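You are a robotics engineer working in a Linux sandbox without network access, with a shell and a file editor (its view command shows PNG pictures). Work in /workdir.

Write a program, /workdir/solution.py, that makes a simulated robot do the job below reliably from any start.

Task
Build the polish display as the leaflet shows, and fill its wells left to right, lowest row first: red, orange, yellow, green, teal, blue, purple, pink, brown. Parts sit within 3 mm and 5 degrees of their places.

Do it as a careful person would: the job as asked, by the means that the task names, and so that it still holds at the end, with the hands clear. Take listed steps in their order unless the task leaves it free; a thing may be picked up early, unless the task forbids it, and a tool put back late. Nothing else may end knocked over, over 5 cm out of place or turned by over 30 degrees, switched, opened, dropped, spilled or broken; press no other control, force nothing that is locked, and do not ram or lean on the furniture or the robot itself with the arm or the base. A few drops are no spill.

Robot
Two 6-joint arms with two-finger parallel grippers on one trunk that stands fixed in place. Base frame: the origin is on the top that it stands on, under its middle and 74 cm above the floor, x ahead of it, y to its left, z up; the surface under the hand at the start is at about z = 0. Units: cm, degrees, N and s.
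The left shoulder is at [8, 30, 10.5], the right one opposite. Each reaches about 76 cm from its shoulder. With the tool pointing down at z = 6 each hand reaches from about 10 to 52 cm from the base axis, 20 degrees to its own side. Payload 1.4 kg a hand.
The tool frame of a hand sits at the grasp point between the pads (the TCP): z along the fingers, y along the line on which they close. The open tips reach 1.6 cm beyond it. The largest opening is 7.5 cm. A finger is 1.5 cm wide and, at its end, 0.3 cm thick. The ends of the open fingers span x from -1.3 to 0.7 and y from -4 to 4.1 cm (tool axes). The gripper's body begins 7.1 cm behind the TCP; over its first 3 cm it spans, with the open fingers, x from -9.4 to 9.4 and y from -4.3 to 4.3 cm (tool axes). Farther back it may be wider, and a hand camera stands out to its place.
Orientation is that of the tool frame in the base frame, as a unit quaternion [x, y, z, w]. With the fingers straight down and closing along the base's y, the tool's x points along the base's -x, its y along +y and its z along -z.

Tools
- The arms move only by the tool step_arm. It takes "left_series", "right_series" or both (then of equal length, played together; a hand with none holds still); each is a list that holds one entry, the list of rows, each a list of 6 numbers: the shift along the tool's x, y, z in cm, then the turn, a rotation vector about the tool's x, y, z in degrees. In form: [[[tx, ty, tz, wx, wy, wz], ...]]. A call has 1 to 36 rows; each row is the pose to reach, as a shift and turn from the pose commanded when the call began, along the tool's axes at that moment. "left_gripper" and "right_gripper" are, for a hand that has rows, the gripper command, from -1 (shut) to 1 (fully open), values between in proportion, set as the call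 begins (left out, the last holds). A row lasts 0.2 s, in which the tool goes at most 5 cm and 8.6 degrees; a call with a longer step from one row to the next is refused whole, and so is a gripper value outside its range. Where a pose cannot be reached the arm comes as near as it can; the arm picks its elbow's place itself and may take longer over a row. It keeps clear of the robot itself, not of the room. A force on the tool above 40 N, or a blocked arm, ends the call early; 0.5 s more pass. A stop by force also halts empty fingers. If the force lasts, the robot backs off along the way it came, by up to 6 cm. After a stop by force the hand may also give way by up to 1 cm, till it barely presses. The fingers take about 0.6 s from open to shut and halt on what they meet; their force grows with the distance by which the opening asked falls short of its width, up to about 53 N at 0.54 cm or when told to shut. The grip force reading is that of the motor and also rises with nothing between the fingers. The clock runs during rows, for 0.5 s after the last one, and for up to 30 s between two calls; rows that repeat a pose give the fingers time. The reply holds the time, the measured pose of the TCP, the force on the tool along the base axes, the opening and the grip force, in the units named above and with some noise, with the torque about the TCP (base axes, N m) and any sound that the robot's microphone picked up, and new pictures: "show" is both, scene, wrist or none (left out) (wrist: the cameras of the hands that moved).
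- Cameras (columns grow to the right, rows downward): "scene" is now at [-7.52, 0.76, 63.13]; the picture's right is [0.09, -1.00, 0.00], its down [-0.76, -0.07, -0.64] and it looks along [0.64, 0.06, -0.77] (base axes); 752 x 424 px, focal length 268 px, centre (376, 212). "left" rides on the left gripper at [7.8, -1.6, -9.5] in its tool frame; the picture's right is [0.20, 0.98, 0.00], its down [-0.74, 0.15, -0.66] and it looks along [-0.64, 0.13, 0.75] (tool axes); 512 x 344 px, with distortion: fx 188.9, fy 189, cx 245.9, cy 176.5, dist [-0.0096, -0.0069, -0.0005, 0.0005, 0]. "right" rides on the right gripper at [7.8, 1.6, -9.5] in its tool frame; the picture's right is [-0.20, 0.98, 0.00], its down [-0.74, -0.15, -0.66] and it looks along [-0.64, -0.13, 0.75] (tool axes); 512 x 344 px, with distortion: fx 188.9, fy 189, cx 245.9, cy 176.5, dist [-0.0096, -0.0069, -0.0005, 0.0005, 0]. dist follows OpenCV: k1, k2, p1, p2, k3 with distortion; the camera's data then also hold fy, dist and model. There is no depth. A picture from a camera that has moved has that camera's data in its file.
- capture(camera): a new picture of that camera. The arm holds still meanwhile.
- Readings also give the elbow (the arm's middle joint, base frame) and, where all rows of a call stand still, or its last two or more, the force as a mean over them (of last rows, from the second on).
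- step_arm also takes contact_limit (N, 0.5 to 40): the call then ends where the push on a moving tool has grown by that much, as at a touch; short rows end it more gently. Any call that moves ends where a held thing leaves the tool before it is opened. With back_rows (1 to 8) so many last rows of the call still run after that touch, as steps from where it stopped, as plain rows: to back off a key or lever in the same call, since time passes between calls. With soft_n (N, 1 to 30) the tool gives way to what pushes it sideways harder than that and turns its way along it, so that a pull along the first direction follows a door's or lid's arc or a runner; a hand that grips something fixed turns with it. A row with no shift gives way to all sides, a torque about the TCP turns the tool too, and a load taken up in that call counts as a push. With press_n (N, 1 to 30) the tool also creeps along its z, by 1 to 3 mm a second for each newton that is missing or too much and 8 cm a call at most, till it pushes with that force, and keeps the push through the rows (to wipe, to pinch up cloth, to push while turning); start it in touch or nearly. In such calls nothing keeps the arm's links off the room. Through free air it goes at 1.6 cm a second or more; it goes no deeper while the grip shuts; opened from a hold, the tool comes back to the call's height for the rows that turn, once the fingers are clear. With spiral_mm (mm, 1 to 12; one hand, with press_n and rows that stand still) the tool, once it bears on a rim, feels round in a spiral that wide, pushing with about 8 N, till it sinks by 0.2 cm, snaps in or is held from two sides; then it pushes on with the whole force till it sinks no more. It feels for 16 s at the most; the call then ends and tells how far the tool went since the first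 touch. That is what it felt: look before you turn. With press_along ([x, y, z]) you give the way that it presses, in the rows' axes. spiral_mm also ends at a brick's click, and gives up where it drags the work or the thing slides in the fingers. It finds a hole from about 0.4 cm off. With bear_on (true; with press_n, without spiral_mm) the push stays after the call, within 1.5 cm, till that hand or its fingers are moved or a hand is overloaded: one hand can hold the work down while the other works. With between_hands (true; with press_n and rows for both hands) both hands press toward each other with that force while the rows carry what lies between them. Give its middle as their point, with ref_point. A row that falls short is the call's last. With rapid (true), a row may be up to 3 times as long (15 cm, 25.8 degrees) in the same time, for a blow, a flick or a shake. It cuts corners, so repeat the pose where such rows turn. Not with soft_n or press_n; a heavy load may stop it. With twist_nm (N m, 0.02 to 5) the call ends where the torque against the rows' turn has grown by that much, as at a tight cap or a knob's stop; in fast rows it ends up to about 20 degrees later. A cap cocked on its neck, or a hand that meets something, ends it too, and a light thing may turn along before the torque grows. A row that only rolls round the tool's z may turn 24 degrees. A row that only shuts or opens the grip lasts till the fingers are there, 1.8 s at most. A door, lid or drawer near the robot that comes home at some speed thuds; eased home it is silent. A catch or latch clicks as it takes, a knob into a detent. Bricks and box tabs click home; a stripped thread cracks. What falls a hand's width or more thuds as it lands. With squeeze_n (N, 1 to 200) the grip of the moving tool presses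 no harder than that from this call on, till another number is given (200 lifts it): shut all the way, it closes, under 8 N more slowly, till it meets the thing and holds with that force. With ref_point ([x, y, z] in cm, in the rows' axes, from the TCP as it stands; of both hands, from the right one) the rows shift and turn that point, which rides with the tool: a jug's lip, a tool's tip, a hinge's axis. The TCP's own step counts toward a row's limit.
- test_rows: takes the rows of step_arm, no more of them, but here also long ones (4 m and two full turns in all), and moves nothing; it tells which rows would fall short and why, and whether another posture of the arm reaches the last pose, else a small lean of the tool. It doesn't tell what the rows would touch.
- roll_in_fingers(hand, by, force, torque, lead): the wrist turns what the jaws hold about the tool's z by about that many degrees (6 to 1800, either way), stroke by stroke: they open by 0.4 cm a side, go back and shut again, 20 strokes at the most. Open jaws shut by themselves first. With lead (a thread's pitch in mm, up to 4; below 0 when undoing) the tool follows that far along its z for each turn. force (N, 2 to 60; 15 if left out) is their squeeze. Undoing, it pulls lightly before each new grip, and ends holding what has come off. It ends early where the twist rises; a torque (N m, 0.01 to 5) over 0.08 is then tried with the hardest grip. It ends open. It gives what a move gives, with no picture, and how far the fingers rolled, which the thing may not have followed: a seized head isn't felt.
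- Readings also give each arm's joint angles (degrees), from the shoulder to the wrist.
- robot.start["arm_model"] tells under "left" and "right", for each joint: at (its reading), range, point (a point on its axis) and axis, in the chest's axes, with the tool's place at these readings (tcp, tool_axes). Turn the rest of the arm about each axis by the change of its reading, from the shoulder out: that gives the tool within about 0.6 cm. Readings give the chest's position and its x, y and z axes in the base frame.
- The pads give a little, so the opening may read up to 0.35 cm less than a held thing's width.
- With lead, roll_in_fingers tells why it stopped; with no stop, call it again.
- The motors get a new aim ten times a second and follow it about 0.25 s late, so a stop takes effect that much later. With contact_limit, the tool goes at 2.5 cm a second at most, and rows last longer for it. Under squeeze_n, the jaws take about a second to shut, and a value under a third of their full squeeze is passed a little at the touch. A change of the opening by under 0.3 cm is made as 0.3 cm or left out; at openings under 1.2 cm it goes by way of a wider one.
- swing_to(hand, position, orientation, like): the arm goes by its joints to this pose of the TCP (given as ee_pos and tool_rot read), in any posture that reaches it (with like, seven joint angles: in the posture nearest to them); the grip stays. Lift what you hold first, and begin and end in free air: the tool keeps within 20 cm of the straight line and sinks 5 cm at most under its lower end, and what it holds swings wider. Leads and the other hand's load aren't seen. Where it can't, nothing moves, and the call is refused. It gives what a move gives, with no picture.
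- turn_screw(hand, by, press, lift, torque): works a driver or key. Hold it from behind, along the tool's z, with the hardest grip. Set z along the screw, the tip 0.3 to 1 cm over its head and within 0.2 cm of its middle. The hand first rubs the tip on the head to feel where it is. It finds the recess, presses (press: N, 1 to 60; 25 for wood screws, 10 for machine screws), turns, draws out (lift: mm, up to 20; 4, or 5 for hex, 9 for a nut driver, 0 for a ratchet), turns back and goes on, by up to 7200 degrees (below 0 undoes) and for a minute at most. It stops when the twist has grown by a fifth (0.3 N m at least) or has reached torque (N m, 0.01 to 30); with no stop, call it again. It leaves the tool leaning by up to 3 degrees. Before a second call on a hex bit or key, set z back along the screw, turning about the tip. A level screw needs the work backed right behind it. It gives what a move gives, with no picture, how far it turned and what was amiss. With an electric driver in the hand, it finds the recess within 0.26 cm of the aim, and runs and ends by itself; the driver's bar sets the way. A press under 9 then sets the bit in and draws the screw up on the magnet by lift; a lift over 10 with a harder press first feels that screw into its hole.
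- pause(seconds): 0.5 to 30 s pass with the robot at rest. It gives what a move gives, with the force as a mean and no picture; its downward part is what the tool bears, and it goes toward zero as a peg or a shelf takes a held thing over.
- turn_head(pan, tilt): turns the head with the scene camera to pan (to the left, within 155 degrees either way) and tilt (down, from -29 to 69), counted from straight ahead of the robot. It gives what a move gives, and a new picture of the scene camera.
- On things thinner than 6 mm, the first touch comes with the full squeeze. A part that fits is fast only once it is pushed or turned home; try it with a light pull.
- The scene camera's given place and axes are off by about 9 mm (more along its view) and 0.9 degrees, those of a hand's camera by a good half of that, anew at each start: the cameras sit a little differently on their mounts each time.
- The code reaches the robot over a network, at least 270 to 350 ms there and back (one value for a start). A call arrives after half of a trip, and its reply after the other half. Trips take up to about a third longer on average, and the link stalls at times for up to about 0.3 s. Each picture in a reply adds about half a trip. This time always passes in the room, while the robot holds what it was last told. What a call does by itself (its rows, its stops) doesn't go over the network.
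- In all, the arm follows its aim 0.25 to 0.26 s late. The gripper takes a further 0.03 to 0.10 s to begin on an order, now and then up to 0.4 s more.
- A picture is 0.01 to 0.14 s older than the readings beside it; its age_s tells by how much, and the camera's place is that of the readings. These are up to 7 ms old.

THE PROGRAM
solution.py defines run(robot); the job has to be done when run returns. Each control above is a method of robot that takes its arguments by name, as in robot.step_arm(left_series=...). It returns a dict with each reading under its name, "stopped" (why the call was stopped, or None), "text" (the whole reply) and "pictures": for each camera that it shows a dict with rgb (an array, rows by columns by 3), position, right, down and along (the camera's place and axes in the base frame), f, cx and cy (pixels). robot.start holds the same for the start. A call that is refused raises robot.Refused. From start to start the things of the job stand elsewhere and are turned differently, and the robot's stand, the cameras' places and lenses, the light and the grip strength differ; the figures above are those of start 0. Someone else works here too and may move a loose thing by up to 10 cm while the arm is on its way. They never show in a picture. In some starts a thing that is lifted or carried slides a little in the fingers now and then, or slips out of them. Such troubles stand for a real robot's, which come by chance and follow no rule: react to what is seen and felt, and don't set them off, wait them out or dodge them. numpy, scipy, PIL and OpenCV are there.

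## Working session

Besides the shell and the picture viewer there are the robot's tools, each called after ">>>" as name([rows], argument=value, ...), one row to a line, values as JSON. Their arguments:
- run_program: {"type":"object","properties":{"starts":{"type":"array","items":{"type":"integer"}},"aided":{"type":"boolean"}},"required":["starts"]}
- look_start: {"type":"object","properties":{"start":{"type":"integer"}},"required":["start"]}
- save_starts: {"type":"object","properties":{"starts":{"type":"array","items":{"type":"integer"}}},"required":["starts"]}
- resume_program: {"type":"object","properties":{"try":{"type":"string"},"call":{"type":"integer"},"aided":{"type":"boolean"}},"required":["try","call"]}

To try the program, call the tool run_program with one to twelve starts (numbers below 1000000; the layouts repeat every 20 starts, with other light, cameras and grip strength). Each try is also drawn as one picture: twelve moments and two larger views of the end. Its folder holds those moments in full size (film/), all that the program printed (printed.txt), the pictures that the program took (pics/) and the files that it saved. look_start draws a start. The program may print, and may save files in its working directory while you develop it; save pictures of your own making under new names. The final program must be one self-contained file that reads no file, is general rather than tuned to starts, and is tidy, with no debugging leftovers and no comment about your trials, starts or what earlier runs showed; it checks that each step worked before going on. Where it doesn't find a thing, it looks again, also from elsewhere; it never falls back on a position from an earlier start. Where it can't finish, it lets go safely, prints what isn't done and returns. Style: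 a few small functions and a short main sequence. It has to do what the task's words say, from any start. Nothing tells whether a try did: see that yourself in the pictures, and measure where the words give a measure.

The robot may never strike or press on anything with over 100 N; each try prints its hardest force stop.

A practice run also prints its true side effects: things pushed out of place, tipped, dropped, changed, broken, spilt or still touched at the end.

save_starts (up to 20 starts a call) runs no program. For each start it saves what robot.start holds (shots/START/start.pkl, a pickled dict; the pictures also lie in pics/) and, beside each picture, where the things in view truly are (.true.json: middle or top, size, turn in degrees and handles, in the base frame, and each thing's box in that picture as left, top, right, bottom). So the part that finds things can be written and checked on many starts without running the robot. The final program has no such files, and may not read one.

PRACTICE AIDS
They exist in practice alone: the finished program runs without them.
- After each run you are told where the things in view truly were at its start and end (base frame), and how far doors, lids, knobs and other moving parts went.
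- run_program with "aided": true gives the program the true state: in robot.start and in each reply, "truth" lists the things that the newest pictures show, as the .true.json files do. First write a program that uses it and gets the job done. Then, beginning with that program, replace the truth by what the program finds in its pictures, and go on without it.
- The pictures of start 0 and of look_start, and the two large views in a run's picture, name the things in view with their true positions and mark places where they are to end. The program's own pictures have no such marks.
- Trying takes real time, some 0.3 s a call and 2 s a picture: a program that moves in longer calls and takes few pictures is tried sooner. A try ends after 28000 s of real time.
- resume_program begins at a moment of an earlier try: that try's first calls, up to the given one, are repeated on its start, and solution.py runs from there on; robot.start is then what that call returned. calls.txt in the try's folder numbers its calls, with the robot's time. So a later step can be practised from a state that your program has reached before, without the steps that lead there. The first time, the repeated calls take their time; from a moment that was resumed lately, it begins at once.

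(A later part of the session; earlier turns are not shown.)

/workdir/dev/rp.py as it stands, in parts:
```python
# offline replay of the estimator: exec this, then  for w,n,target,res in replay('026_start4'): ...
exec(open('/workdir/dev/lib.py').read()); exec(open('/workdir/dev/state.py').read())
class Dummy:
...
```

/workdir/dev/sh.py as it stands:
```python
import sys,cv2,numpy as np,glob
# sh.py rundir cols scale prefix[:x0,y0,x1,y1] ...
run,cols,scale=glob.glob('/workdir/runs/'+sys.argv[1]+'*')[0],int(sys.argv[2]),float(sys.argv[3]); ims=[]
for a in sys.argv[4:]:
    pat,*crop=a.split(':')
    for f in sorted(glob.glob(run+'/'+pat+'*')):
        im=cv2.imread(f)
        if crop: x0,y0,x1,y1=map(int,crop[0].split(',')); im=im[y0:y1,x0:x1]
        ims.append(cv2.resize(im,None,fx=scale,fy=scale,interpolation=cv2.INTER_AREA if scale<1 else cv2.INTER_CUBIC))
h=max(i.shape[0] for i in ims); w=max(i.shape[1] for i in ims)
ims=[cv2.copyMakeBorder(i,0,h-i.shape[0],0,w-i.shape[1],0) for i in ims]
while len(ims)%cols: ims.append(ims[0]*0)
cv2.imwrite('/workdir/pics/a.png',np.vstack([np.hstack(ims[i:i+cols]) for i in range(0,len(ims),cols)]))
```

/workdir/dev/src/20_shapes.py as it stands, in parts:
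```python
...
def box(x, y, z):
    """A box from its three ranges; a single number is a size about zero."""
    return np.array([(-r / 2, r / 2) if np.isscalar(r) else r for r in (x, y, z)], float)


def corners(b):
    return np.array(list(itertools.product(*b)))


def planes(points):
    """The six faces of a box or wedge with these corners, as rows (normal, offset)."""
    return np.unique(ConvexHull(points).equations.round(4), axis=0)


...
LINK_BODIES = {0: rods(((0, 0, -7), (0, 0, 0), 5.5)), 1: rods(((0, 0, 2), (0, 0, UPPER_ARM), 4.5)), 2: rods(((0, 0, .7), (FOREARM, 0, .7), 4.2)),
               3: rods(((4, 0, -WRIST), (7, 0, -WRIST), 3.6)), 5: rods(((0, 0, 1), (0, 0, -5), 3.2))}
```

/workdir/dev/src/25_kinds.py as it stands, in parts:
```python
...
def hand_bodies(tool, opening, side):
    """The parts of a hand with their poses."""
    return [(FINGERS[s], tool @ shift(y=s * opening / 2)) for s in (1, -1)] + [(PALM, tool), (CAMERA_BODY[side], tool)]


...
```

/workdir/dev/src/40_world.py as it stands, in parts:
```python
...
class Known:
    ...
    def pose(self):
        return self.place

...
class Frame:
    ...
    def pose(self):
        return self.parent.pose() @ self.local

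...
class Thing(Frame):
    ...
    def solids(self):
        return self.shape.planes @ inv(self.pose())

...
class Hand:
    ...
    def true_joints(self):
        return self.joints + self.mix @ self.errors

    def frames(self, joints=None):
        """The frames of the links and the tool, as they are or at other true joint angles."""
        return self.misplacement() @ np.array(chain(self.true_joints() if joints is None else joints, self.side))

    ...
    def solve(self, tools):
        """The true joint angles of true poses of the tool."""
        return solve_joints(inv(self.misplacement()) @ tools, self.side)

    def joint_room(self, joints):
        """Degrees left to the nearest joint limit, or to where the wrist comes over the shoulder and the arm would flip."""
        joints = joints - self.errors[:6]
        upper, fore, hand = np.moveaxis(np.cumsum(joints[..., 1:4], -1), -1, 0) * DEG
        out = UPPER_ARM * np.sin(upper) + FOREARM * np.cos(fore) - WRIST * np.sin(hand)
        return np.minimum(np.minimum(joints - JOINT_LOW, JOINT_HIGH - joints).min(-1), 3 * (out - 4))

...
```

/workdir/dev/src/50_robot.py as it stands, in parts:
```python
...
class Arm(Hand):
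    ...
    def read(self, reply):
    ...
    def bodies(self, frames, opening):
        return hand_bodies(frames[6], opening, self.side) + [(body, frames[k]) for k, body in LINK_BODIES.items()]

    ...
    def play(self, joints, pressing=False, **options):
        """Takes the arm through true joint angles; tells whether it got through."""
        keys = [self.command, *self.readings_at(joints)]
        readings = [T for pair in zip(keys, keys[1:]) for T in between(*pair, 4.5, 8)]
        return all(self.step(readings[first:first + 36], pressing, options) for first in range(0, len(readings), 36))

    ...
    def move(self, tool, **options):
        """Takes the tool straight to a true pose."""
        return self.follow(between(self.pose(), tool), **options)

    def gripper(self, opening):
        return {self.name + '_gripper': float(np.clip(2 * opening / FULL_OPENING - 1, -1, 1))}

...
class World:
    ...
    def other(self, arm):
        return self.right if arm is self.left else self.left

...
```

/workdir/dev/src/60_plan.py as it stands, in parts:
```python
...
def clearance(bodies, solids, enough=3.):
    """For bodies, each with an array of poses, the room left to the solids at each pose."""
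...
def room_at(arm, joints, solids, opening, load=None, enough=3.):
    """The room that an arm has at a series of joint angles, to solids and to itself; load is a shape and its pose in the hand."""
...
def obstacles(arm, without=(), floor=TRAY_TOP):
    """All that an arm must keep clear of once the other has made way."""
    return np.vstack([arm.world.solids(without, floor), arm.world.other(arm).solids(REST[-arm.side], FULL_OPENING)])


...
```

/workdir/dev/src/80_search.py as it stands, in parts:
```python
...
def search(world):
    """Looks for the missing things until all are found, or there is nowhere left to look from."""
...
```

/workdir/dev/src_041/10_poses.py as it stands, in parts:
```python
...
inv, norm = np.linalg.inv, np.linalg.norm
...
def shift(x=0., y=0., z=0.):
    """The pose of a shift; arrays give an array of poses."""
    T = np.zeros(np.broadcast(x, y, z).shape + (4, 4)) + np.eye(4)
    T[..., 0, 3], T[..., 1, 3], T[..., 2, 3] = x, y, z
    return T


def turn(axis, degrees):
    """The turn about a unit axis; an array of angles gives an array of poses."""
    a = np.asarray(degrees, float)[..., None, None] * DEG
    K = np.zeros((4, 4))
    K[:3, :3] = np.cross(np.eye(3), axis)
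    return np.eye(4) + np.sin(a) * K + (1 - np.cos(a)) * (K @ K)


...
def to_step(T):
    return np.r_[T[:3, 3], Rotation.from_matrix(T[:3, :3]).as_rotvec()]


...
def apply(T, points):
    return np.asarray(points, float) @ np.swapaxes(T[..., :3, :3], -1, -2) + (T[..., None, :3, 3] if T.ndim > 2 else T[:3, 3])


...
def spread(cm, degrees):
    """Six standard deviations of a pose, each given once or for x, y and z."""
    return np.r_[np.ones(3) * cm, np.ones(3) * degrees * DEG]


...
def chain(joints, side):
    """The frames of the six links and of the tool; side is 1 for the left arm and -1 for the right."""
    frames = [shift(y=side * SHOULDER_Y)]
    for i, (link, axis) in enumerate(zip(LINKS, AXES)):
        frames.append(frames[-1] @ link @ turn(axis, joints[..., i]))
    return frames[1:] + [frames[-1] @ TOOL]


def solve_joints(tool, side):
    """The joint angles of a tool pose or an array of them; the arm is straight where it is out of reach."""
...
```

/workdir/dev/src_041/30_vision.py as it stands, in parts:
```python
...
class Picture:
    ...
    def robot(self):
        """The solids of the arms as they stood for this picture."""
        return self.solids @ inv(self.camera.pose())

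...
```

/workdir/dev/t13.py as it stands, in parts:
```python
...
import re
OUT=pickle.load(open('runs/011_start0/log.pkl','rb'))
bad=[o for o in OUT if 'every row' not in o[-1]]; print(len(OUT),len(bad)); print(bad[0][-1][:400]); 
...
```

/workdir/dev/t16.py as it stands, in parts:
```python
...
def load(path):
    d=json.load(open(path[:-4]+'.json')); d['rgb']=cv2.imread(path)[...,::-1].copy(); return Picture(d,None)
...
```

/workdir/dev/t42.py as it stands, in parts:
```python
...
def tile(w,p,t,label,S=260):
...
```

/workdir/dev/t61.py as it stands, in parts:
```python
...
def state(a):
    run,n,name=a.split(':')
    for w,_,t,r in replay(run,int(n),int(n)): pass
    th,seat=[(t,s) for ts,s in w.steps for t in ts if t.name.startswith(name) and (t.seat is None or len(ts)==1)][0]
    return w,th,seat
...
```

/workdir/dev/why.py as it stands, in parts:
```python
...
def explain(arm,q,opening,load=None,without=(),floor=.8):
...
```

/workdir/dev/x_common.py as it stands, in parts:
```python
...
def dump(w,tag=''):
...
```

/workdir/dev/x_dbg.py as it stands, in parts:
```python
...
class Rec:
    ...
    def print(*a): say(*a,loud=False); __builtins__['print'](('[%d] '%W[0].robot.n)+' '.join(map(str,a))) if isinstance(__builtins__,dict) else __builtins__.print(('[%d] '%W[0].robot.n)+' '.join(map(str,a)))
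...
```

View /workdir/pics/a.png

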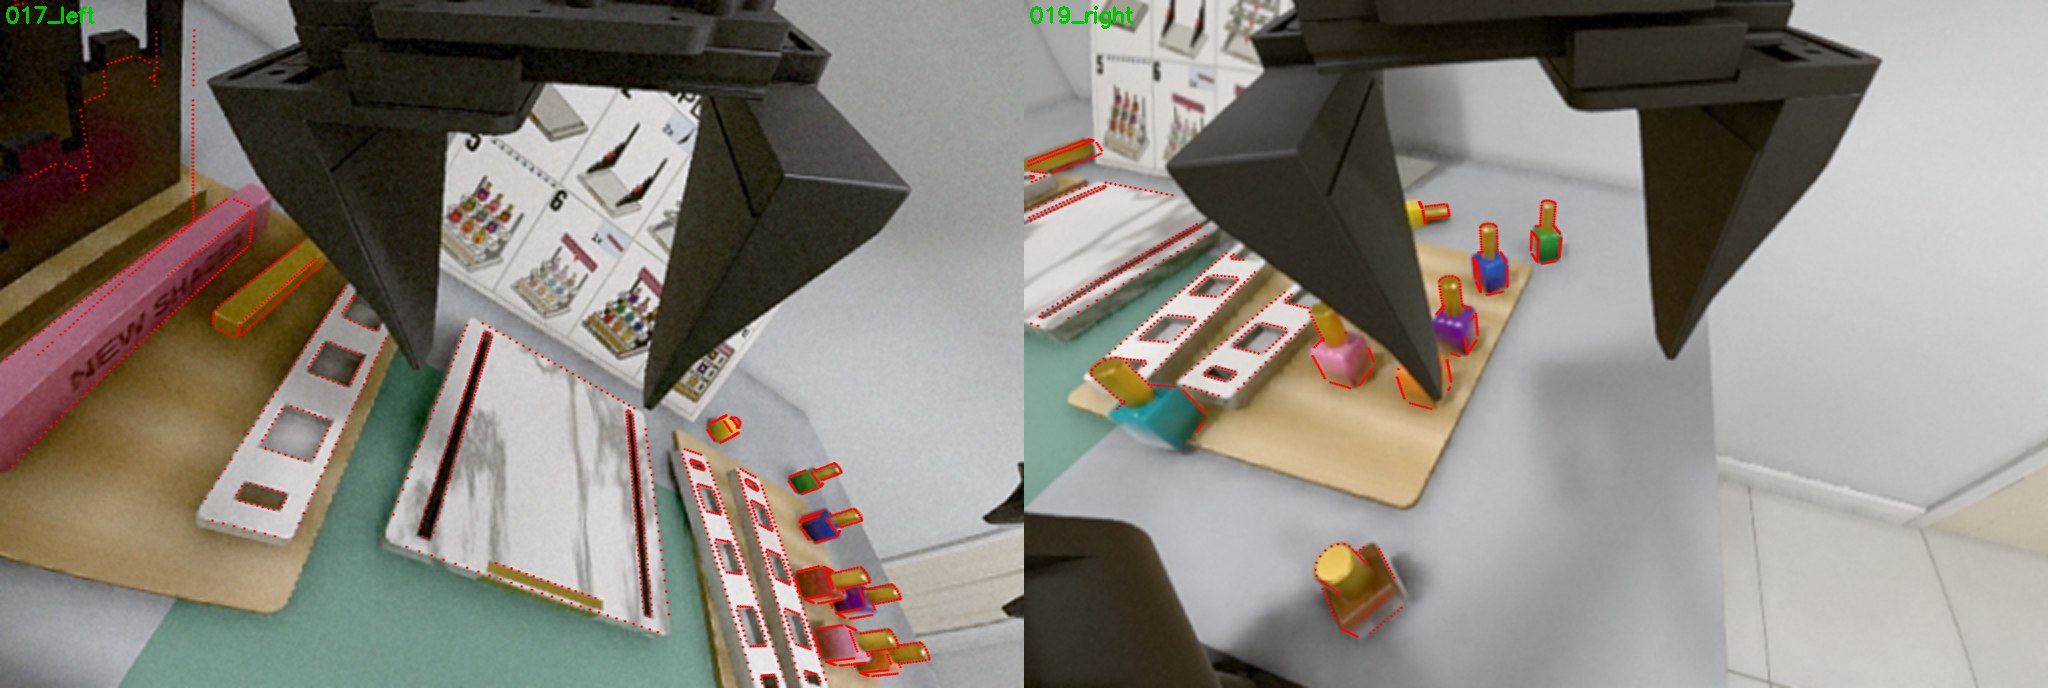

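```bash
cd /workdir && cat dev/why.py | head -30; cat > dev/t62.py <<'E'
import sys; sys.argv=sys.argv[:1]
exec(open('/workdir/dev/t61.py').read().split("if __name__")[0])
w,th,seat=state('043_start26:509:brown')
P=th.pose(); print(P.round(2))
for a in w.arms:
  for z,width in ((5.4,1.4),(2.4,2.6)):
    n=200000; T=shift(*apply(P,(0,0,z)))@np.tile(np.eye(4),(n,1,1)); T[:,:3,:3]=Rotation.random(n).as_matrix(); T=T[(T[:,2,2]<.1)&(abs(T[:,2,1])<.6)]; T=T@shift(z=-.4)
    q=a.solve(T); ok=a.joint_room(q)>1; T,q=T[ok],q[ok]
    ok=norm(a.frames(q)[6][:,:3,3]-T[:,:3,3],axis=1)<.01; T,q=T[ok],q[ok]
    print(a.name,z,len(q))
    if not len(q): continue
    r=room_at(a,q,obstacles(a,[th],floor=.1),width+1.4,enough=1.5)
    slant=np.degrees(np.arcsin(abs(T[:,2,1])))
    for lo,hi in ((0,3),(3,10),(10,20),(20,36)):
        s=np.flatnonzero((slant>=lo)&(slant<hi)); s=s[np.argsort(-r[s])[:3]]
        for i in s: print('  slant %.0f room %.2f jr %.0f pitch %.0f'%(slant[i],r[i],a.joint_room(q[i]),np.degrees(np.arccos(-T[i,2,2]))),*explain(a,q[i],width+1.4,floor=.1))
E
timeout 550 python3 dev/t62.py
```

```text
import sys
ARGS=sys.argv[1:]; __name__='x'
exec(open('/workdir/dev/fake.py').read())
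BN=['f+','f-','palm','cam','base','upper','fore','j5','wrist','load']
def explain(arm,q,opening,load=None,without=(),floor=.8):
    w=arm.world; fr=arm.frames(q[None]); B=arm.bodies(fr,opening)+([(load[0],fr[6]@load[1])] if load else []); o=w.other(arm)
    S={'table':w.solids(floor=floor)[:1],'furn':np.array(w.furniture),'other':o.solids(),'self0':LINK_BODIES[0].planes@inv(fr[0][0]),'self1':LINK_BODIES[1].planes@inv(fr[1][0])}
    S.update({t.name+str(i):t.solids() for i,t in enumerate(w.found()) if t is not arm.held and t not in without}); out=[]
    for bn,b in zip(BN,B):
        for sn,s in S.items():
            if bn=='base' or sn.startswith('self') and bn in('upper','fore'): continue
            out.append((round(float(clearance([b],s)[0]),2),bn,sn))
    return q.round(0),sorted(out)[:3]
_fr=find_route
def find_route(arm,goal,opening,margin):
    r=_fr(arm,goal,opening,margin)
    if r is None and margin<2: print(' from',explain(arm,arm.true_joints(),opening,load_of(arm)),'\n to',explain(arm,goal,opening,load_of(arm)),'\n other',arm.world.other(arm).true_joints().round(0))
    return r
def go(n,upto=99,tries=2):
    global LOG
    rb=Fake(n); w=World(rb); w.n=n; steps=list_steps(w); survey(w)
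    for k,(things,seat) in enumerate(steps):
        LOG=[]
        while not any(t.seat is seat for t in things):
            if k==upto or sum(t.misses for t in things)>=tries: print('stuck at',k,things[0].name,LOG); return w,things,seat
            t=min([t for t in things if t.seat is None],key=lambda t:(t.parent not in w.arms,t.middle()[1]))
            try: advance(w,t,seat)
            except Trouble as e: t.misses+=1; print(e)
    return w,None,None
if ARGS:
[[ -0.83  -0.56   0.02  13.43]
 [  0.56  -0.83   0.02 -33.64]
 [  0.01   0.02   1.     0.12]
 [  0.     0.     0.     1.  ]]
left 5.4 6491
  slant 2 room -1.19 jr 13 pitch 71 [-72.  64. -59. -54. -60. -34.] [(-3.71, 'fore', 'other'), (-2.01, 'j5', 'other'), (-1.51, 'f-', 'other')]
  slant 2 room -1.25 jr 10 pitch 66 [-73.  64. -62. -49. -54. -34.] [(-3.15, 'fore', 'other'), (-2.46, 'j5', 'other'), (-1.57, 'f-', 'other')]
  slant 0 room -1.29 jr 17 pitch 68 [-73.  61. -56. -56. -56. -34.] [(-3.78, 'fore', 'other'), (-2.27, 'j5', 'other'), (-1.82, 'f-', 'other')]
  slant 5 room -0.87 jr 7 pitch 67 [-73.  66. -65. -48. -57. -33.] [(-3.42, 'fore', 'other'), (-2.31, 'j5', 'other'), (-1.56, 'f-', 'other')]
  slant 6 room -0.87 jr 19 pitch 70 [-73.  61. -53. -60. -56. -26.] [(-4.21, 'fore', 'other'), (-2.28, 'j5', 'other'), (-1.5, 'f-', 'other')]
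  slant 8 room -1.11 jr 15 pitch 71 [-72.  63. -57. -59. -59. -24.] [(-4.14, 'fore', 'other'), (-2.03, 'j5', 'other'), (-1.53, 'f-', 'other')]
  slant 20 room -0.15 jr 6 pitch 51 [-71.  68. -66. -34. -42. 108.] [(-4.98, 'fore', 'other'), (-1.54, 'f+', 'other'), (0.13, 'f+', 'brown bottle16')]
  slant 17 room -0.18 jr 2 pitch 49 [-71.  70. -70. -30. -42. 110.] [(-4.82, 'fore', 'other'), (-1.58, 'f+', 'other'), (0.19, 'palm', 'other')]
  slant 18 room -0.25 jr 3 pitch 53 [-71.  64. -55. -44. -42. 114.] [(-4.18, 'fore', 'other'), (-1.61, 'f+', 'other'), (0.21, 'f+', 'brown bottle16')]
  slant 21 room -0.18 jr 8 pitch 56 [-71.  67. -60. -43. -47. 109.] [(-4.45, 'fore', 'other'), (-1.53, 'f+', 'other'), (-0.01, 'palm', 'table')]
  slant 35 room -0.25 jr 29 pitch 78 [-71.  61. -44. -85. -57.  17.] [(-3.98, 'fore', 'other'), (-1.42, 'f-', 'other'), (-1.08, 'j5', 'other')]
  slant 35 room -0.29 jr 20 pitch 77 [-70.  65. -52. -76. -61.  12.] [(-3.66, 'fore', 'other'), (-1.51, 'f-', 'other'), (-1.13, 'j5', 'other')]
left 2.4 6866
  slant 0 room -2.39 jr 16 pitch 63 [-74.  63. -57. -53. -50. -36.] [(-4.68, 'fore', 'other'), (-2.39, 'cam', 'table'), (-2.27, 'f-', 'other')]
  slant 2 room -2.55 jr 14 pitch 61 [-75.  64. -58. -50. -47. -34.] [(-4.09, 'fore', 'other'), (-2.55, 'f-', 'other'), (-2.27, 'palm', 'other')]
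  slant 1 room -2.56 jr 14 pitch 63 [-74.  64. -59. -51. -51. -39.] [(-4.6, 'fore', 'other'), (-2.56, 'cam', 'table'), (-2.15, 'f-', 'other')]
  slant 8 room -2.19 jr 11 pitch 61 [-74.  65. -62. -49. -47. -28.] [(-4.48, 'fore', 'other'), (-2.06, 'f-', 'other'), (-1.91, 'palm', 'other')]
  slant 10 room -2.37 jr 7 pitch 53 [-77.  65. -65. -43. -36. -19.] [(-2.83, 'palm', 'other'), (-2.59, 'fore', 'other'), (-2.28, 'f-', 'other')]
  slant 3 room -2.38 jr 2 pitch 63 [-74.  70. -70. -42. -53. -38.] [(-4.69, 'fore', 'other'), (-2.38, 'cam', 'table'), (-1.99, 'f-', 'other')]
  slant 16 room -1.34 jr 2 pitch 46 [-72.  72. -70. -31. -38. 109.] [(-4.91, 'fore', 'other'), (-1.79, 'f+', 'other'), (-1.68, 'cam', 'other')]
  slant 16 room -1.62 jr 15 pitch 62 [-74.  64. -57. -55. -46. -14.] [(-4.76, 'fore', 'other'), (-1.93, 'f-', 'other'), (-1.32, 'palm', 'other')]
  slant 18 room -1.64 jr 19 pitch 64 [-74.  63. -53. -60. -47. -10.] [(-5.03, 'fore', 'other'), (-1.91, 'f-', 'other'), (-1.64, 'cam', 'table')]
  slant 34 room -0.98 jr 7 pitch 63 [-73.  69. -65. -51. -48.   4.] [(-5.03, 'fore', 'other'), (-1.81, 'f-', 'other'), (-0.43, 'palm', 'other')]
  slant 34 room -0.98 jr 18 pitch 67 [-72.  65. -54. -64. -50.   7.] [(-5.08, 'fore', 'other'), (-1.76, 'f-', 'other'), (-0.83, 'cam', 'table')]
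  slant 27 room -1.02 jr 11 pitch 65 [-73.  67. -61. -55. -50.  -3.] [(-5.0, 'fore', 'other'), (-1.82, 'f-', 'other'), (-1.02, 'cam', 'table')]
right 5.4 29216
  slant 2 room -4.07 jr 15 pitch 25 [-55. -10.  35.  -1.   6. -19.] [(-0.36, 'f-', 'self0'), (-0.26, 'cam', 'self1'), (-0.01, 'f-', 'self1')]
  slant 2 room -4.25 jr 15 pitch 26 [-54.  -9.  34.  -0.   6. -17.] [(-0.42, 'cam', 'self1'), (-0.31, 'f-', 'self0'), (0.13, 'f-', 'self1')]
  slant 1 room -4.65 jr 15 pitch 29 [-58.  -6.  34.  -0.   8. -16.] [(-0.55, 'f-', 'self0'), (-0.5, 'cam', 'self1'), (0.0, 'f-', 'self1')]
  slant 10 room -2.72 jr 15 pitch 24 [-42.  -9.  33.   0.  -1. -24.] [(0.09, 'f-', 'self1'), (0.13, 'f-', 'self0'), (0.23, 'cam', 'self1')]
  slant 9 room -2.84 jr 15 pitch 21 [-43. -12.  34.  -1.  -1. -25.] [(0.05, 'f-', 'self1'), (0.07, 'cam', 'self1'), (0.1, 'f-', 'self0')]
  slant 10 room -3.01 jr 14 pitch 26 [-45.  -7.  33.   0.   1. -24.] [(-0.0, 'f-', 'self0'), (0.17, 'f-', 'self1'), (0.23, 'f-', 'brown bottle16')]
  slant 19 room -2.46 jr 11 pitch 37 [-34.   4.  29.   3.  -5. -27.] [(0.18, 'f-', 'self0'), (0.21, 'f+', 'brown bottle16'), (0.28, 'f-', 'brown bottle16')]
  slant 15 room -2.49 jr 13 pitch 31 [-37.  -2.  31.   2.  -3. -26.] [(0.17, 'cam', 'self0'), (0.18, 'f-', 'self0'), (0.25, 'f+', 'brown bottle16')]
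  slant 19 room -2.62 jr 10 pitch 44 [-38.  12.  27.   5.  -3. -25.] [(0.13, 'f-', 'self0'), (0.18, 'f+', 'brown bottle16'), (0.29, 'f-', 'brown bottle16')]
  slant 33 room -1.91 jr 3 pitch 63 [-28.  30.  21.  11.  -9. -33.] [(-1.26, 'palm', 'table'), (-0.14, 'f+', 'brown bottle16'), (0.08, 'f+', 'table')]
  slant 32 room -1.93 jr 2 pitch 67 [-29.  34.  20.  12.  -8. -32.] [(-1.93, 'palm', 'table'), (-1.13, 'j5', 'table'), (-0.66, 'f+', 'table')]
  slant 32 room -1.97 jr 4 pitch 61 [-27.  29.  22.  11.  -9. -33.] [(-0.93, 'palm', 'table'), (-0.11, 'f+', 'brown bottle16'), (0.28, 'f-', 'brown bottle16')]
right 2.4 31377
  slant 3 room -4.46 jr 10 pitch 65 [-34.  40.  21.   5.   1.  -3.] [(-4.4, 'j5', 'table'), (-4.0, 'palm', 'table'), (-3.17, 'f+', 'table')]
  slant 3 room -4.52 jr 10 pitch 64 [-40.  39.  21.   4.   3.  -5.] [(-4.02, 'j5', 'table'), (-3.83, 'palm', 'table'), (-2.98, 'f+', 'table')]
  slant 1 room -4.55 jr 10 pitch 65 [-38.  40.  21.   5.   3.  -2.] [(-4.45, 'j5', 'table'), (-3.91, 'palm', 'table'), (-3.09, 'f+', 'table')]
  slant 10 room -4.19 jr 13 pitch 59 [-47.  33.  24.   2.   4. -14.] [(-3.35, 'palm', 'table'), (-2.39, 'f+', 'table'), (-2.14, 'j5', 'table')]
  slant 7 room -4.22 jr 11 pitch 63 [-47.  37.  23.   3.   5. -10.] [(-3.81, 'palm', 'table'), (-3.43, 'j5', 'table'), (-2.92, 'f+', 'table')]
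  slant 9 room -4.28 jr 23 pitch 21 [-48. -10.  40.  -9.   1. -28.] [(-0.43, 'palm', 'self1'), (-0.42, 'f-', 'self0'), (-0.41, 'cam', 'self0')]
  slant 19 room -2.97 jr 17 pitch 43 [-36.  17.  29.  -3.  -4. -25.] [(-0.46, 'palm', 'table'), (0.01, 'f-', 'self0'), (0.09, 'f+', 'table')]
  slant 18 room -3.11 jr 18 pitch 42 [-38.  15.  30.  -3.  -3. -24.] [(-0.17, 'palm', 'table'), (-0.04, 'f-', 'self0'), (0.14, 'f+', 'brown bottle16')]
  slant 17 room -3.15 jr 13 pitch 57 [-42.  31.  24.   2.  -0. -21.] [(-3.15, 'palm', 'table'), (-2.17, 'f+', 'table'), (-1.1, 'j5', 'table')]
  slant 24 room -2.56 jr 14 pitch 54 [-32.  27.  25.   1.  -6. -26.] [(-2.55, 'palm', 'table'), (-1.71, 'f+', 'table'), (-0.11, 'f+', 'brown bottle16')]
  slant 26 room -2.57 jr 14 pitch 52 [-28.  25.  26.   1.  -8. -28.] [(-2.22, 'palm', 'table'), (-1.45, 'f+', 'table'), (-0.12, 'f+', 'brown bottle16')]
  slant 24 room -2.60 jr 14 pitch 52 [-32.  25.  26.   1.  -6. -26.] [(-2.23, 'palm', 'table'), (-1.44, 'f+', 'table'), (-0.11, 'f+', 'brown bottle16')]
```

```bash
cd /workdir && grep -l test_rows dev/*.py; cat runs/011*/printed.txt | cut -c1-330 | head -70; cat dev/build.sh
```

```text
dev/x4.py
every row is in reach
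every row is in reach
#!/bin/bash
# build.sh [extra files] -> solution.py
cd /workdir; cat dev/src/*.py "$@" > solution.py; python3 -c "import ast;ast.parse(open('solution.py').read())"
```

```bash
cd /workdir && cat dev/x4.py; ls runs/011*; cat dev/x_resume.py dev/dump.py
```

```text
def run(robot):
    w=World(robot); L,R=w.arms; rng=np.random.default_rng(0); OUT=[]
    def probe(arm,q1,tag):
        Q=np.linspace(arm.joints,q1,37)[1:]; P=chain(Q,arm.side)[6]
        rows=[(to_step(inv(arm.command)@T)/spread(1,1)).tolist() for T in P]
        try: r=robot.test_rows(**{arm.name+'_series':[rows]})
        except robot.Refused as e: print(e); return
        OUT.append((tag,arm.side,Q,w.other(arm).joints,arm.opening,w.other(arm).opening,r['text']))
    # own body
    jmove(R,tool((30,-45,25),-30,40))
    for base in (tool((28,6,14),0,35),tool((25,30,14),0,20)):
      jmove(L,base); n=0
      while n<45:
        G=tool((base[:3,3]+rng.uniform((-22,-22,-8),(5,15,15))),rng.uniform(-120,60),rng.uniform(-10,80)); q=solve_joints(G,1)
        if joint_room(q)>1: probe(L,q,'body'); n+=1
    jmove(L,tool((34,30,25),0,45))
    for op,GR in ((2.6,tool((35,-2,22),70,60)),(7.5,tool((35,-2,22),70,60)),(1.4,tool((35,-2,18),30,20))):
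      jmove(R,GR,opening=op); jmove(L,tool((35,9,22),-70,60),opening=op); n=0
      while n<30:
        G=tool(GR[:3,3]+rng.normal(size=3)*(2.5 if n<20 else 7),rng.uniform(-110,-30),rng.uniform(20,100))@turn(Z,rng.uniform(-90,90)); q=solve_joints(G,1)
        if joint_room(q)>1: probe(L,q,'arm'); n+=1
    pickle.dump(OUT,open('log.pkl','wb')); print(OUT[0][-1]); print(OUT[-1][-1])
calls.txt
film
film.png
log.pkl
pics
printed.txt
solution.py
# ---- dev only: start from a dumped state
def resumed(robot,path):
    w=World(robot); steps=list_steps(w); set_state(w,pickle.load(open(path,'rb'))); w.surveying=False
    for things,seat in steps:
        for t in things:
            if t.seat is not None and np.allclose(t.seat,seat): t.seat=seat
    for a in w.arms: a.read(robot.start); a.command=a.reading; a.free_moves=0; a.pressing=False
    snapshot(); w.look(w.arms); return w,steps
# dump.py RUN CALL -> /workdir/state.pkl
exec(open('/workdir/dev/rp.py').read())
for w,n,t,r in replay(sys.argv[1],0,int(sys.argv[2])): pass
pickle.dump(get_state(w),open('/workdir/state_%s_%s.pkl'%(sys.argv[1],sys.argv[2]),'wb')); print([(t.name,t.seat is not None) for t in w.things if t.kind.loose and t.seat is None],[a.held and a.held.name for a in w.arms])
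```

```bash
cd /workdir && cat > dev/t63.py <<'E'
exec(open('/workdir/dev/lib.py').read())
import re
from collections import Counter
O=pickle.load(open(glob.glob('/workdir/runs/011*')[0]+'/log.pkl','rb'))
print(Counter(re.sub(r'[\d.]+','#',o[-1])[:230] for o in O if o[0]=='body').most_common(12))
E
python3 dev/t63.py; python3 dev/sh.py 043_start26 2 1.5 d005_scene:800,400,1400,848 d017_left:624,288,1024,688; ls runs/043_start26/film | head -20
```

```text
[('every row is in reach', 80), ("left hand would fall short: row #, #, #, #, #, #, #, # (row #: the arm would meet the robot's body; short by # cm and # degrees; no clear posture reaches the last pose from here; it does with the tool turned by [-#, #, -#] degrees", 2), ("left hand would fall short: row #, #, #, #, #, #, #, # (row #: the arm would meet the robot's body; short by # cm and # degrees; no clear posture reaches the last pose from here; it does with the tool turned by [#, #, #] degrees a", 1), ("left hand would fall short: row #, #, #, #, #, #, #, #, #, #, #, #, #, #, #, #, #, #, # (row #: the arm would meet the robot's body; short by # cm and # degrees; no clear posture reaches the last pose from here; it does with the t", 1), ("left hand would fall short: row #, #, # (row #: the arm would meet the robot's body; short by # cm and # degrees; no clear posture reaches the last pose from here; it does with the tool turned by [-#, #, -#] degrees about the base", 1), ("left hand would fall short: row #, #, #, #, #, # (row #: the arm would meet the robot's body; short by # cm and # degrees; no clear posture reaches the last pose from here; it does with the tool turned by [-#, #, -#] degrees about", 1), ("left hand would fall short: row #, #, #, #, #, #, #, #, #, #, #, #, #, #, #, #, #, #, #, #, #, #, # (row #: the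 arm would meet the robot's body; short by # cm and # degrees; no clear posture reaches the last pose from here; it doe", 1), ("left hand would fall short: row #, #, #, #, #, #, #, #, #, #, #, #, #, #, # (row #: the arm would meet the robot's body; short by # cm and # degrees; no clear posture reaches the last pose from here; it does with the tool turned b", 1), ("left hand would fall short: row #, #, #, #, #, #, #, #, #, # (row #: the arm would meet the robot's body; short by # cm and # degrees; no clear posture reaches the last pose from here; it does with the tool turned by [#, #, -#] de", 1), ("left hand would fall short: row #, #, #, #, #, #, #, #, #, #, #, #, #, #, #, # (row #: the arm would meet the robot's body; short by # cm and # degrees; no clear posture reaches the last pose from here; it does with the tool turne", 1)]
00_0s.png
01_113s.png
02_191s.png
03_300s.png
04_462s.png
05_659s.png
06_972s.png
07_1145s.png
08_1283s.png
09_1465s.png
10_1698s.png
11_1847s.png
```

```bash
cd /workdir && cat > dev/x8.py <<'E'

def run(robot):
    w=World(robot); L,R=w.arms; rng=np.random.default_rng(0); OUT=[]
    for a in w.arms: a.move(shift(0,-2*a.side,8)@a.pose()@turn(Y,-20))
    def probe(arm,keys,tag):
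        keys=[arm.joints]+list(keys); k=36//(len(keys)-1)
        Q=np.vstack([np.linspace(a,b,k+1)[1:] for a,b in zip(keys,keys[1:])]); P=chain(Q,arm.side)[6]
        rows=[(to_step(inv(arm.command)@T)/spread(1,1)).tolist() for T in P]
        try: r=robot.test_rows(**{arm.name+'_series':[rows]})
        except robot.Refused as e: print(e); return
        OUT.append((tag,arm.side,Q,w.other(arm).joints,arm.opening,w.other(arm).opening,r['text']))
    def cands(arm,place,n,slant,radius=0):
        T=shift(*(np.array(place)+rng.normal(size=(n,3))*radius).T); T[:,:3,:3]=Rotation.random(n).as_matrix(); T=T[(T[:,2,2]<0)&(abs(T[:,2,1])<slant)]
        q=solve_joints(T,arm.side); ok=arm.joint_room(q)>1; T,q=T[ok],q[ok]
        table=planes(corners(box(400,400,(-30,0))))[None]
        ok=clearance(arm.bodies(arm.frames(q),2.8)[:4]+arm.bodies(arm.frames(q),2.8)[7:],table)>.2
        return T[ok],q[ok]
    print('go',R.play(np.linspace(R.true_joints(),[-30,-5,10,-20,0,0],8)[1:],**R.gripper(2.8)),R.joints,R.opening)
    T,q=cands(R,(13.4,-33.6,5.7),300000,.45); room=room_at(R,q,w.solids(floor=-9),2.8); 
    for i in np.argsort(-room)[:4000:25]: probe(R,[solve_joints(shift(4,-2,2)@T[i],-1),q[i]],'brown')
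    T,q=cands(R,(17,-34,7),6000,.7,2.5); room=room_at(R,q,w.solids(floor=-9),2.8)
    for i in np.flatnonzero((room<-1.5)&(room>-9))[:150]: probe(R,[q[i]],'near')
    print('go',R.play(np.linspace(R.true_joints(),[-30,-25,-15,-35,0,0],8)[1:]),R.play(np.linspace(R.true_joints(),[-100,-25,-15,-35,0,0],8)[1:]),R.joints)
    print('go',L.play(np.linspace(L.true_joints(),[0,0,-20,-35,0,0],8)[1:],**L.gripper(2.8)),L.play(np.linspace(L.true_joints(),[-55,25,-40,-45,-30,0],12)[1:]),L.joints)
    T,q=cands(L,(13.4,-33.6,5.7),400000,.35); room=room_at(L,q,R.solids(),2.8); 
    for i in np.argsort(-room)[:1000:10]: probe(L,[q[i]+(8,-4,0,0,0,0),q[i]],'left')
    pickle.dump(OUT,open('log.pkl','wb'))
    for tag in ('brown','near','left'): print(tag,sum(o[0]==tag for o in OUT),sum(o[0]==tag and 'every row' in o[-1] for o in OUT))
E
cat dev/x_common.py | head -5; (echo "import pickle"; cat dev/x8.py) > /tmp/x.py; dev/build.sh /tmp/x.py
```

```text
# ---- dev only
import pickle, time
np.set_printoptions(precision=2,suppress=True,linewidth=170)
KIND={'marble display foot':('foot',FOOT,('white',)),'stepped side panel':('panel',PANEL,('black',)),'white display shelf':('shelf',SHELF,('white',)),'gold front rail':('rail',RAIL,('gold',))}
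def true_pose(t,shape):
```

>>> run_program(starts=[6], aided=true)

```text
start 6: the program crashed; ended at 8 s after 3 calls; force stops 0; side effects: none; picture: runs/045_start6/film.png
truly, at the start (base frame, cm): marble display foot middle [31.2, 10.0, 0.9], turned -89.0 degrees; stepped side panel middle [27.3, 48.6, 11.0], turned -84.0 degrees; stepped side panel middle [27.9, 43.2, 11.0], turned -84.0 degrees; white display shelf middle [29.4, 28.1, 1.6], turned 6.0 degrees; square red gel bottle middle [30.5, -24.2, 4.0], turned -89.0 degrees; square orange gel bottle middle [25.4, -30.5, 4.0], turned -89.0 degrees; square yellow gel bottle middle [48.4, -17.7, 1.3], turned 39.0 degrees; white display shelf middle [29.0, -9.2, 1.6], turned -169.0 degrees; square green gel bottle middle [46.7, -33.5, 3.2], turned 37.0 degrees; square teal gel bottle middle [17.9, -16.8, 4.0], turned 8.0 degrees; square blue gel bottle middle [38.8, -30.1, 4.0], turned 58.0 degrees; white display shelf middle [30.4, -17.2, 1.6], turned 1.0 degrees; square purple gel bottle middle [30.6, -30.4, 4.0], turned -89.0 degrees; square pink gel bottle middle [25.3, -24.3, 4.0], turned -89.0 degrees; gold front rail middle [38.9, 34.5, 1.7], turned 0.0 degrees; pink header sign middle [28.4, 38.3, 2.6], turned 6.0 degrees
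truly, at the end (base frame, cm): marble display foot middle [31.2, 10.0, 0.9], turned -89.0 degrees; stepped side panel middle [27.3, 48.6, 11.0], turned -84.0 degrees; stepped side panel middle [27.9, 43.2, 11.0], turned -84.0 degrees; white display shelf middle [29.4, 28.1, 1.6], turned 6.0 degrees; square red gel bottle middle [30.5, -24.2, 4.0], turned -89.0 degrees; square orange gel bottle middle [25.4, -30.5, 4.0], turned -89.0 degrees; square yellow gel bottle middle [48.4, -17.7, 1.3], turned 39.0 degrees; white display shelf middle [29.0, -9.2, 1.6], turned -169.0 degrees; square green gel bottle middle [46.7, -33.5, 3.2], turned 37.0 degrees; square teal gel bottle middle [17.9, -16.8, 4.0], turned 8.0 degrees; square blue gel bottle middle [38.8, -30.1, 4.0], turned 58.0 degrees; white display shelf middle [30.4, -17.2, 1.6], turned 1.0 degrees; square purple gel bottle middle [30.6, -30.4, 4.0], turned -89.0 degrees; square pink gel bottle middle [25.3, -24.3, 4.0], turned -89.0 degrees; square brown gel bottle middle [13.4, -33.6, 3.2], turned -124.0 degrees; gold front rail middle [38.9, 34.5, 1.7], turned 0.0 degrees
go True [-29.86729259  -5.11823765   8.94039039 -19.79739444  -0.14991578
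  -0.06391953] 2.79
Traceback (most recent call last):
  File "solution.py", line 1881, in run
    T,q=cands(R,(13.4,-33.6,5.7),300000,.45); room=room_at(R,q,w.solids(floor=-9),2.8);
                                                               ~~~~~~~~^^^^^^^^^^
  File "solution.py", line 939, in solids
    walls = [planes(corners(wall) + self.foot.middle()) for wall in WALLS if self.foot.found]
                                                                             ^^^^^^^^^
AttributeError: 'World' object has no attribute 'foot'. Did you mean: 'robot'?
```

```bash
cd /workdir && sed -i 's/w=World(robot); L,R=w.arms;/w=World(robot); list_steps(w); L,R=w.arms;/' dev/x8.py; (echo "import pickle"; cat dev/x8.py) > /tmp/x.py; dev/build.sh /tmp/x.py
```

```text
(no output)
```

>>> run_program(starts=[6], aided=true)

```text
start 6: the program ran to its end; ended at 181 s after 417 calls; force stops 0; side effects: none; picture: runs/046_start6/film.png
truly, at the start (base frame, cm): marble display foot middle [31.2, 10.0, 0.9], turned -89.0 degrees; stepped side panel middle [27.3, 48.6, 11.0], turned -84.0 degrees; stepped side panel middle [27.9, 43.2, 11.0], turned -84.0 degrees; white display shelf middle [29.4, 28.1, 1.6], turned 6.0 degrees; square red gel bottle middle [30.5, -24.2, 4.0], turned -89.0 degrees; square orange gel bottle middle [25.4, -30.5, 4.0], turned -89.0 degrees; square yellow gel bottle middle [48.4, -17.7, 1.3], turned 39.0 degrees; white display shelf middle [29.0, -9.2, 1.6], turned -169.0 degrees; square green gel bottle middle [46.7, -33.5, 3.2], turned 37.0 degrees; square teal gel bottle middle [17.9, -16.8, 4.0], turned 8.0 degrees; square blue gel bottle middle [38.8, -30.1, 4.0], turned 58.0 degrees; white display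 shelf middle [30.4, -17.2, 1.6], turned 1.0 degrees; square purple gel bottle middle [30.6, -30.4, 4.0], turned -89.0 degrees; square pink gel bottle middle [25.3, -24.3, 4.0], turned -89.0 degrees; gold front rail middle [38.9, 34.5, 1.7], turned 0.0 degrees; pink header sign middle [28.4, 38.3, 2.6], turned 6.0 degrees
truly, at the end (base frame, cm): marble display foot middle [31.2, 10.0, 0.9], turned -89.0 degrees; stepped side panel middle [27.3, 48.6, 11.0], turned -84.0 degrees; stepped side panel middle [27.9, 43.2, 11.0], turned -84.0 degrees; white display shelf middle [29.4, 28.1, 1.6], turned 6.0 degrees; square red gel bottle middle [30.5, -24.2, 4.0], turned -89.0 degrees; square orange gel bottle middle [25.4, -30.5, 4.0], turned -89.0 degrees; square yellow gel bottle middle [48.4, -17.7, 1.3], turned 39.0 degrees; white display shelf middle [29.0, -9.2, 1.6], turned -169.0 degrees; square green gel bottle middle [46.7, -33.5, 3.2], turned 37.0 degrees; square teal gel bottle middle [17.9, -16.8, 4.0], turned 8.0 degrees; square blue gel bottle middle [38.8, -30.1, 4.0], turned 58.0 degrees; white display shelf middle [30.4, -17.2, 1.6], turned 1.0 degrees; square purple gel bottle middle [30.6, -30.4, 4.0], turned -89.0 degrees; square pink gel bottle middle [25.3, -24.3, 4.0], turned -89.0 degrees; square brown gel bottle middle [13.4, -33.6, 3.2], turned -124.0 degrees; gold front rail middle [38.9, 34.5, 1.7], turned 0.0 degrees
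go True [-3.01019970e+01 -5.29119918e+00  9.08008824e+00 -1.98263993e+01
  1.43813977e-01 -1.22484653e-02] 2.79
go True True [-1.00127948e+02 -2.56730031e+01 -1.49708245e+01 -3.58577081e+01
 -1.45790398e-01 -8.99218049e-02]
go True True [-55.07407385  24.96934464 -41.81148437 -44.66368383 -29.32500681
   0.06646212]
brown 160 103
near 150 130
left 100 14
```

```bash
cd /workdir && cat > dev/t63.py <<'E'
exec(open('/workdir/dev/lib.py').read())
import re
from collections import Counter
O=pickle.load(open(glob.glob('/workdir/runs/046*')[0]+'/log.pkl','rb'))+[o for o in pickle.load(open(glob.glob('/workdir/runs/011*')[0]+'/log.pkl','rb')) if o[0]=='body']
def parse(o):
    m=re.search(r'short: row (\d+).*?\(row \d+: ([^;]*);',o[-1]); return (int(m[1]),m[2]) if m else (None,None)
print(Counter((o[0],parse(o)[1]) for o in O))
BN=['f+','f-','palm','cam','base','upper','fore','j5','wrist']
def bodies(q,side,op):
    fr=np.array(chain(q,side)); return fr,hand_bodies(fr[6],op,side)+[(b,fr[k]) for k,b in LINK_BODIES.items()]
if __name__=='__main__':
  for tag in ('brown','near','body','left'):
    free=[];blocked=[]
    for o in O:
        if o[0]!=tag: continue
        k,why=parse(o); q=o[2][k-1:k] if k else o[2][-1:]
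        fr,B=bodies(q,o[1],o[4]); F=fr if tag!='left' else np.array(chain(o[3][None],-o[1]))
        c=sorted((round(float(clearance([b],LINK_BODIES[j].planes@inv(F[j][0]),9)[0]),2),bn,j) for bn,b in zip(BN,B) for j in (0,1) if bn not in('base','upper') and (bn!='fore' or tag=='left'))
        (blocked if k else free).append((c[:2],q[0].round(0).tolist(),why and why[-12:]))
    print(tag,'FREE (tightest)'); [print('  ',x) for x in sorted(free)[:6]]
    print(tag,'BLOCKED (loosest)'); [print('  ',x) for x in sorted(blocked)[::-1][:12:2]]
E
python3 dev/t63.py
```

```text
Counter({('near', None): 130, ('brown', None): 103, ('body', None): 80, ('left', 'the arm would meet the other arm'): 78, ('brown', "the arm would meet the robot's body"): 38, ('brown', 'joint 4 at its end (1 is at the shoulder)'): 19, ('near', "the arm would meet the robot's body"): 19, ('left', None): 14, ('body', "the arm would meet the robot's body"): 10, ('left', "the arm would meet the robot's body"): 8, ('near', 'joint 6 at its end (1 is at the shoulder)'): 1})
brown FREE (tightest)
   ([(-1.18, 'palm', 1), (-0.92, 'f-', 0)], [-63.0, -14.0, 37.0, 3.0, 3.0, -63.0], None)
   ([(-1.16, 'f+', 0), (-0.35, 'cam', 1)], [15.0, 16.0, 31.0, 4.0, -11.0, 31.0], None)
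   ([(-1.16, 'f-', 0), (-0.2, 'f-', 1)], [-68.0, 12.0, 32.0, 3.0, 12.0, -27.0], None)
   ([(-1.15, 'f+', 0), (-0.16, 'f+', 1)], [12.0, 4.0, 33.0, 3.0, -7.0, 41.0], None)
   ([(-1.14, 'f-', 0), (-0.1, 'f-', 1)], [-65.0, 17.0, 30.0, 5.0, 10.0, -31.0], None)
   ([(-1.13, 'f-', 1), (-1.03, 'palm', 1)], [-65.0, -10.0, 37.0, 1.0, 7.0, -46.0], None)
brown BLOCKED (loosest)
   ([(3.53, 'f+', 1), (4.63, 'palm', 1)], [-36.0, -5.0, 22.0, 13.0, 21.0, 105.0], 'he shoulder)')
   ([(2.68, 'cam', 1), (4.41, 'f-', 1)], [-37.0, 21.0, 12.0, 13.0, 1.0, -29.0], 'he shoulder)')
   ([(2.03, 'cam', 1), (4.77, 'f-', 1)], [-25.0, 21.0, 11.0, 14.0, -7.0, -25.0], 'he shoulder)')
   ([(1.97, 'cam', 1), (3.9, 'f+', 1)], [-9.0, 18.0, 15.0, 13.0, -3.0, 41.0], 'he shoulder)')
   ([(1.88, 'cam', 1), (4.79, 'f-', 1)], [-27.0, 22.0, 11.0, 14.0, -5.0, -22.0], 'he shoulder)')
   ([(1.76, 'cam', 1), (2.71, 'f+', 1)], [4.0, 23.0, 17.0, 14.0, -12.0, 39.0], 'he shoulder)')
near FREE (tightest)
   ([(-1.95, 'cam', 1), (-1.44, 'cam', 0)], [11.0, -5.0, 30.0, -4.0, -20.0, -19.0], None)
   ([(-1.95, 'palm', 0), (-1.7, 'palm', 1)], [47.0, -37.0, 44.0, -4.0, -19.0, 54.0], None)
   ([(-1.92, 'cam', 1), (0.35, 'cam', 0)], [-42.0, -5.0, 28.0, -2.0, 14.0, 20.0], None)
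   ([(-1.91, 'cam', 1), (-0.93, 'cam', 0)], [-53.0, -4.0, 27.0, 1.0, 36.0, 36.0], None)
   ([(-1.89, 'cam', 0), (-1.06, 'cam', 1)], [-48.0, -29.0, 38.0, -9.0, -3.0, -20.0], None)
   ([(-1.85, 'cam', 1), (1.39, 'f-', 0)], [-40.0, 15.0, 25.0, 5.0, 18.0, 10.0], None)
near BLOCKED (loosest)
   ([(0.46, 'palm', 1), (0.48, 'f-', 1)], [-87.0, 11.0, 35.0, -3.0, 24.0, -22.0], "robot's body")
   ([(-0.47, 'cam', 0), (-0.45, 'palm', 1)], [13.0, -39.0, 52.0, -27.0, -35.0, -48.0], "robot's body")
   ([(-1.02, 'f+', 1), (-0.93, 'palm', 1)], [-22.0, -23.0, 36.0, 5.0, 7.0, 77.0], "robot's body")
   ([(-1.11, 'palm', 1), (-0.72, 'palm', 0)], [37.0, -30.0, 38.0, 4.0, -8.0, 90.0], "robot's body")
   ([(-1.25, 'palm', 0), (-1.09, 'palm', 1)], [-68.0, -1.0, 45.0, -11.0, 26.0, -43.0], "robot's body")
   ([(-1.34, 'palm', 0), (-1.21, 'palm', 1)], [-27.0, -51.0, 42.0, -8.0, -3.0, -56.0], "robot's body")
body FREE (tightest)
   ([(-1.29, 'cam', 0), (0.24, 'cam', 1)], [-0.0, -76.0, 39.0, -40.0, -17.0, -4.0], None)
   ([(-1.21, 'cam', 1), (0.68, 'f+', 0)], [50.0, -58.0, 22.0, 8.0, 4.0, 6.0], None)
   ([(-0.93, 'cam', 1), (1.27, 'f-', 1)], [-20.0, -24.0, 20.0, 9.0, 2.0, -18.0], None)
   ([(-0.89, 'f+', 0), (-0.03, 'f+', 1)], [-38.0, -46.0, 31.0, 3.0, 26.0, 64.0], None)
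   ([(-0.71, 'cam', 0), (0.35, 'cam', 1)], [-1.0, -44.0, 29.0, -18.0, 5.0, 8.0], None)
   ([(-0.66, 'f+', 0), (0.16, 'f+', 1)], [-68.0, -34.0, 31.0, 10.0, 48.0, 100.0], None)
body BLOCKED (loosest)
   ([(9.0, 'cam', 0), (9.0, 'cam', 1)], [-98.0, -12.0, 25.0, -73.0, 52.0, 24.0], "robot's body")
   ([(-1.1, 'cam', 1), (-0.53, 'cam', 0)], [-38.0, -46.0, 38.0, -29.0, 21.0, 13.0], "robot's body")
   ([(-1.29, 'cam', 1), (-1.16, 'cam', 0)], [-2.0, -57.0, 31.0, -16.0, -4.0, -4.0], "robot's body")
   ([(-1.74, 'cam', 1), (-1.4, 'cam', 0)], [-64.0, -64.0, 45.0, -38.0, -9.0, 4.0], "robot's body")
   ([(-2.37, 'cam', 1), (-2.17, 'cam', 0)], [-37.0, -51.0, 38.0, -19.0, 29.0, 26.0], "robot's body")
left FREE (tightest)
   ([(-1.82, 'palm', 0), (-0.72, 'f-', 0)], [-76.0, 52.0, -40.0, -69.0, -29.0, -3.0], None)
   ([(-1.48, 'palm', 0), (-0.91, 'palm', 1)], [-76.0, 57.0, -53.0, -54.0, -37.0, -24.0], None)
   ([(-1.37, 'palm', 0), (-0.35, 'f-', 0)], [-75.0, 53.0, -40.0, -70.0, -34.0, -2.0], None)
   ([(-1.25, 'palm', 0), (-0.24, 'f-', 0)], [-76.0, 56.0, -49.0, -58.0, -32.0, -13.0], None)
   ([(-1.12, 'palm', 0), (-0.31, 'f-', 0)], [-76.0, 61.0, -61.0, -47.0, -37.0, -22.0], None)
   ([(-1.01, 'palm', 0), (-0.05, 'f-', 0)], [-75.0, 55.0, -44.0, -67.0, -37.0, -6.0], None)
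left BLOCKED (loosest)
   ([(-0.16, 'palm', 0), (0.84, 'palm', 1)], [-77.0, 43.0, -24.0, -85.0, -3.0, 20.0], "robot's body")
   ([(-1.59, 'fore', 1), (-0.51, 'palm', 0)], [-79.0, 59.0, -68.0, -38.0, 1.0, -2.0], 'he other arm')
   ([(-1.63, 'fore', 1), (-0.96, 'cam', 0)], [-79.0, 57.0, -64.0, -39.0, 14.0, 33.0], 'he other arm')
   ([(-1.65, 'fore', 1), (-0.41, 'palm', 1)], [-79.0, 57.0, -63.0, -41.0, -7.0, -25.0], 'he other arm')
   ([(-1.71, 'palm', 1), (-1.66, 'palm', 0)], [-74.0, 62.0, -62.0, -45.0, -48.0, -49.0], 'he other arm')
   ([(-1.76, 'palm', 1), (-1.75, 'palm', 0)], [-74.0, 60.0, -56.0, -51.0, -48.0, -46.0], 'he other arm')
```

```bash
cd /workdir && ls runs/046_start6/film; python3 - <<'E'
import cv2,glob
f=sorted(glob.glob('/workdir/runs/046_start6/film/*'))
im=cv2.imread(f[-1]); print(im.shape)
a=cv2.imread('/workdir/shots/6/pics/000_scene.png'); a=cv2.resize(a[220:400,440:660],None,fx=4,fy=4,interpolation=cv2.INTER_CUBIC)
a=(255*(a/255.)**.55).astype('uint8')
im=cv2.resize(im,None,fx=720/im.shape[0],fy=720/im.shape[0])
cv2.imwrite('/workdir/pics/a.png',cv2.hconcat([im,a]))
E
```

```text
00_0s.png
01_15s.png
02_26s.png
03_41s.png
04_57s.png
05_73s.png
06_84s.png
07_99s.png
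08_116s.png
09_142s.png
10_158s.png
11_181s.png
(400, 640, 3)
```

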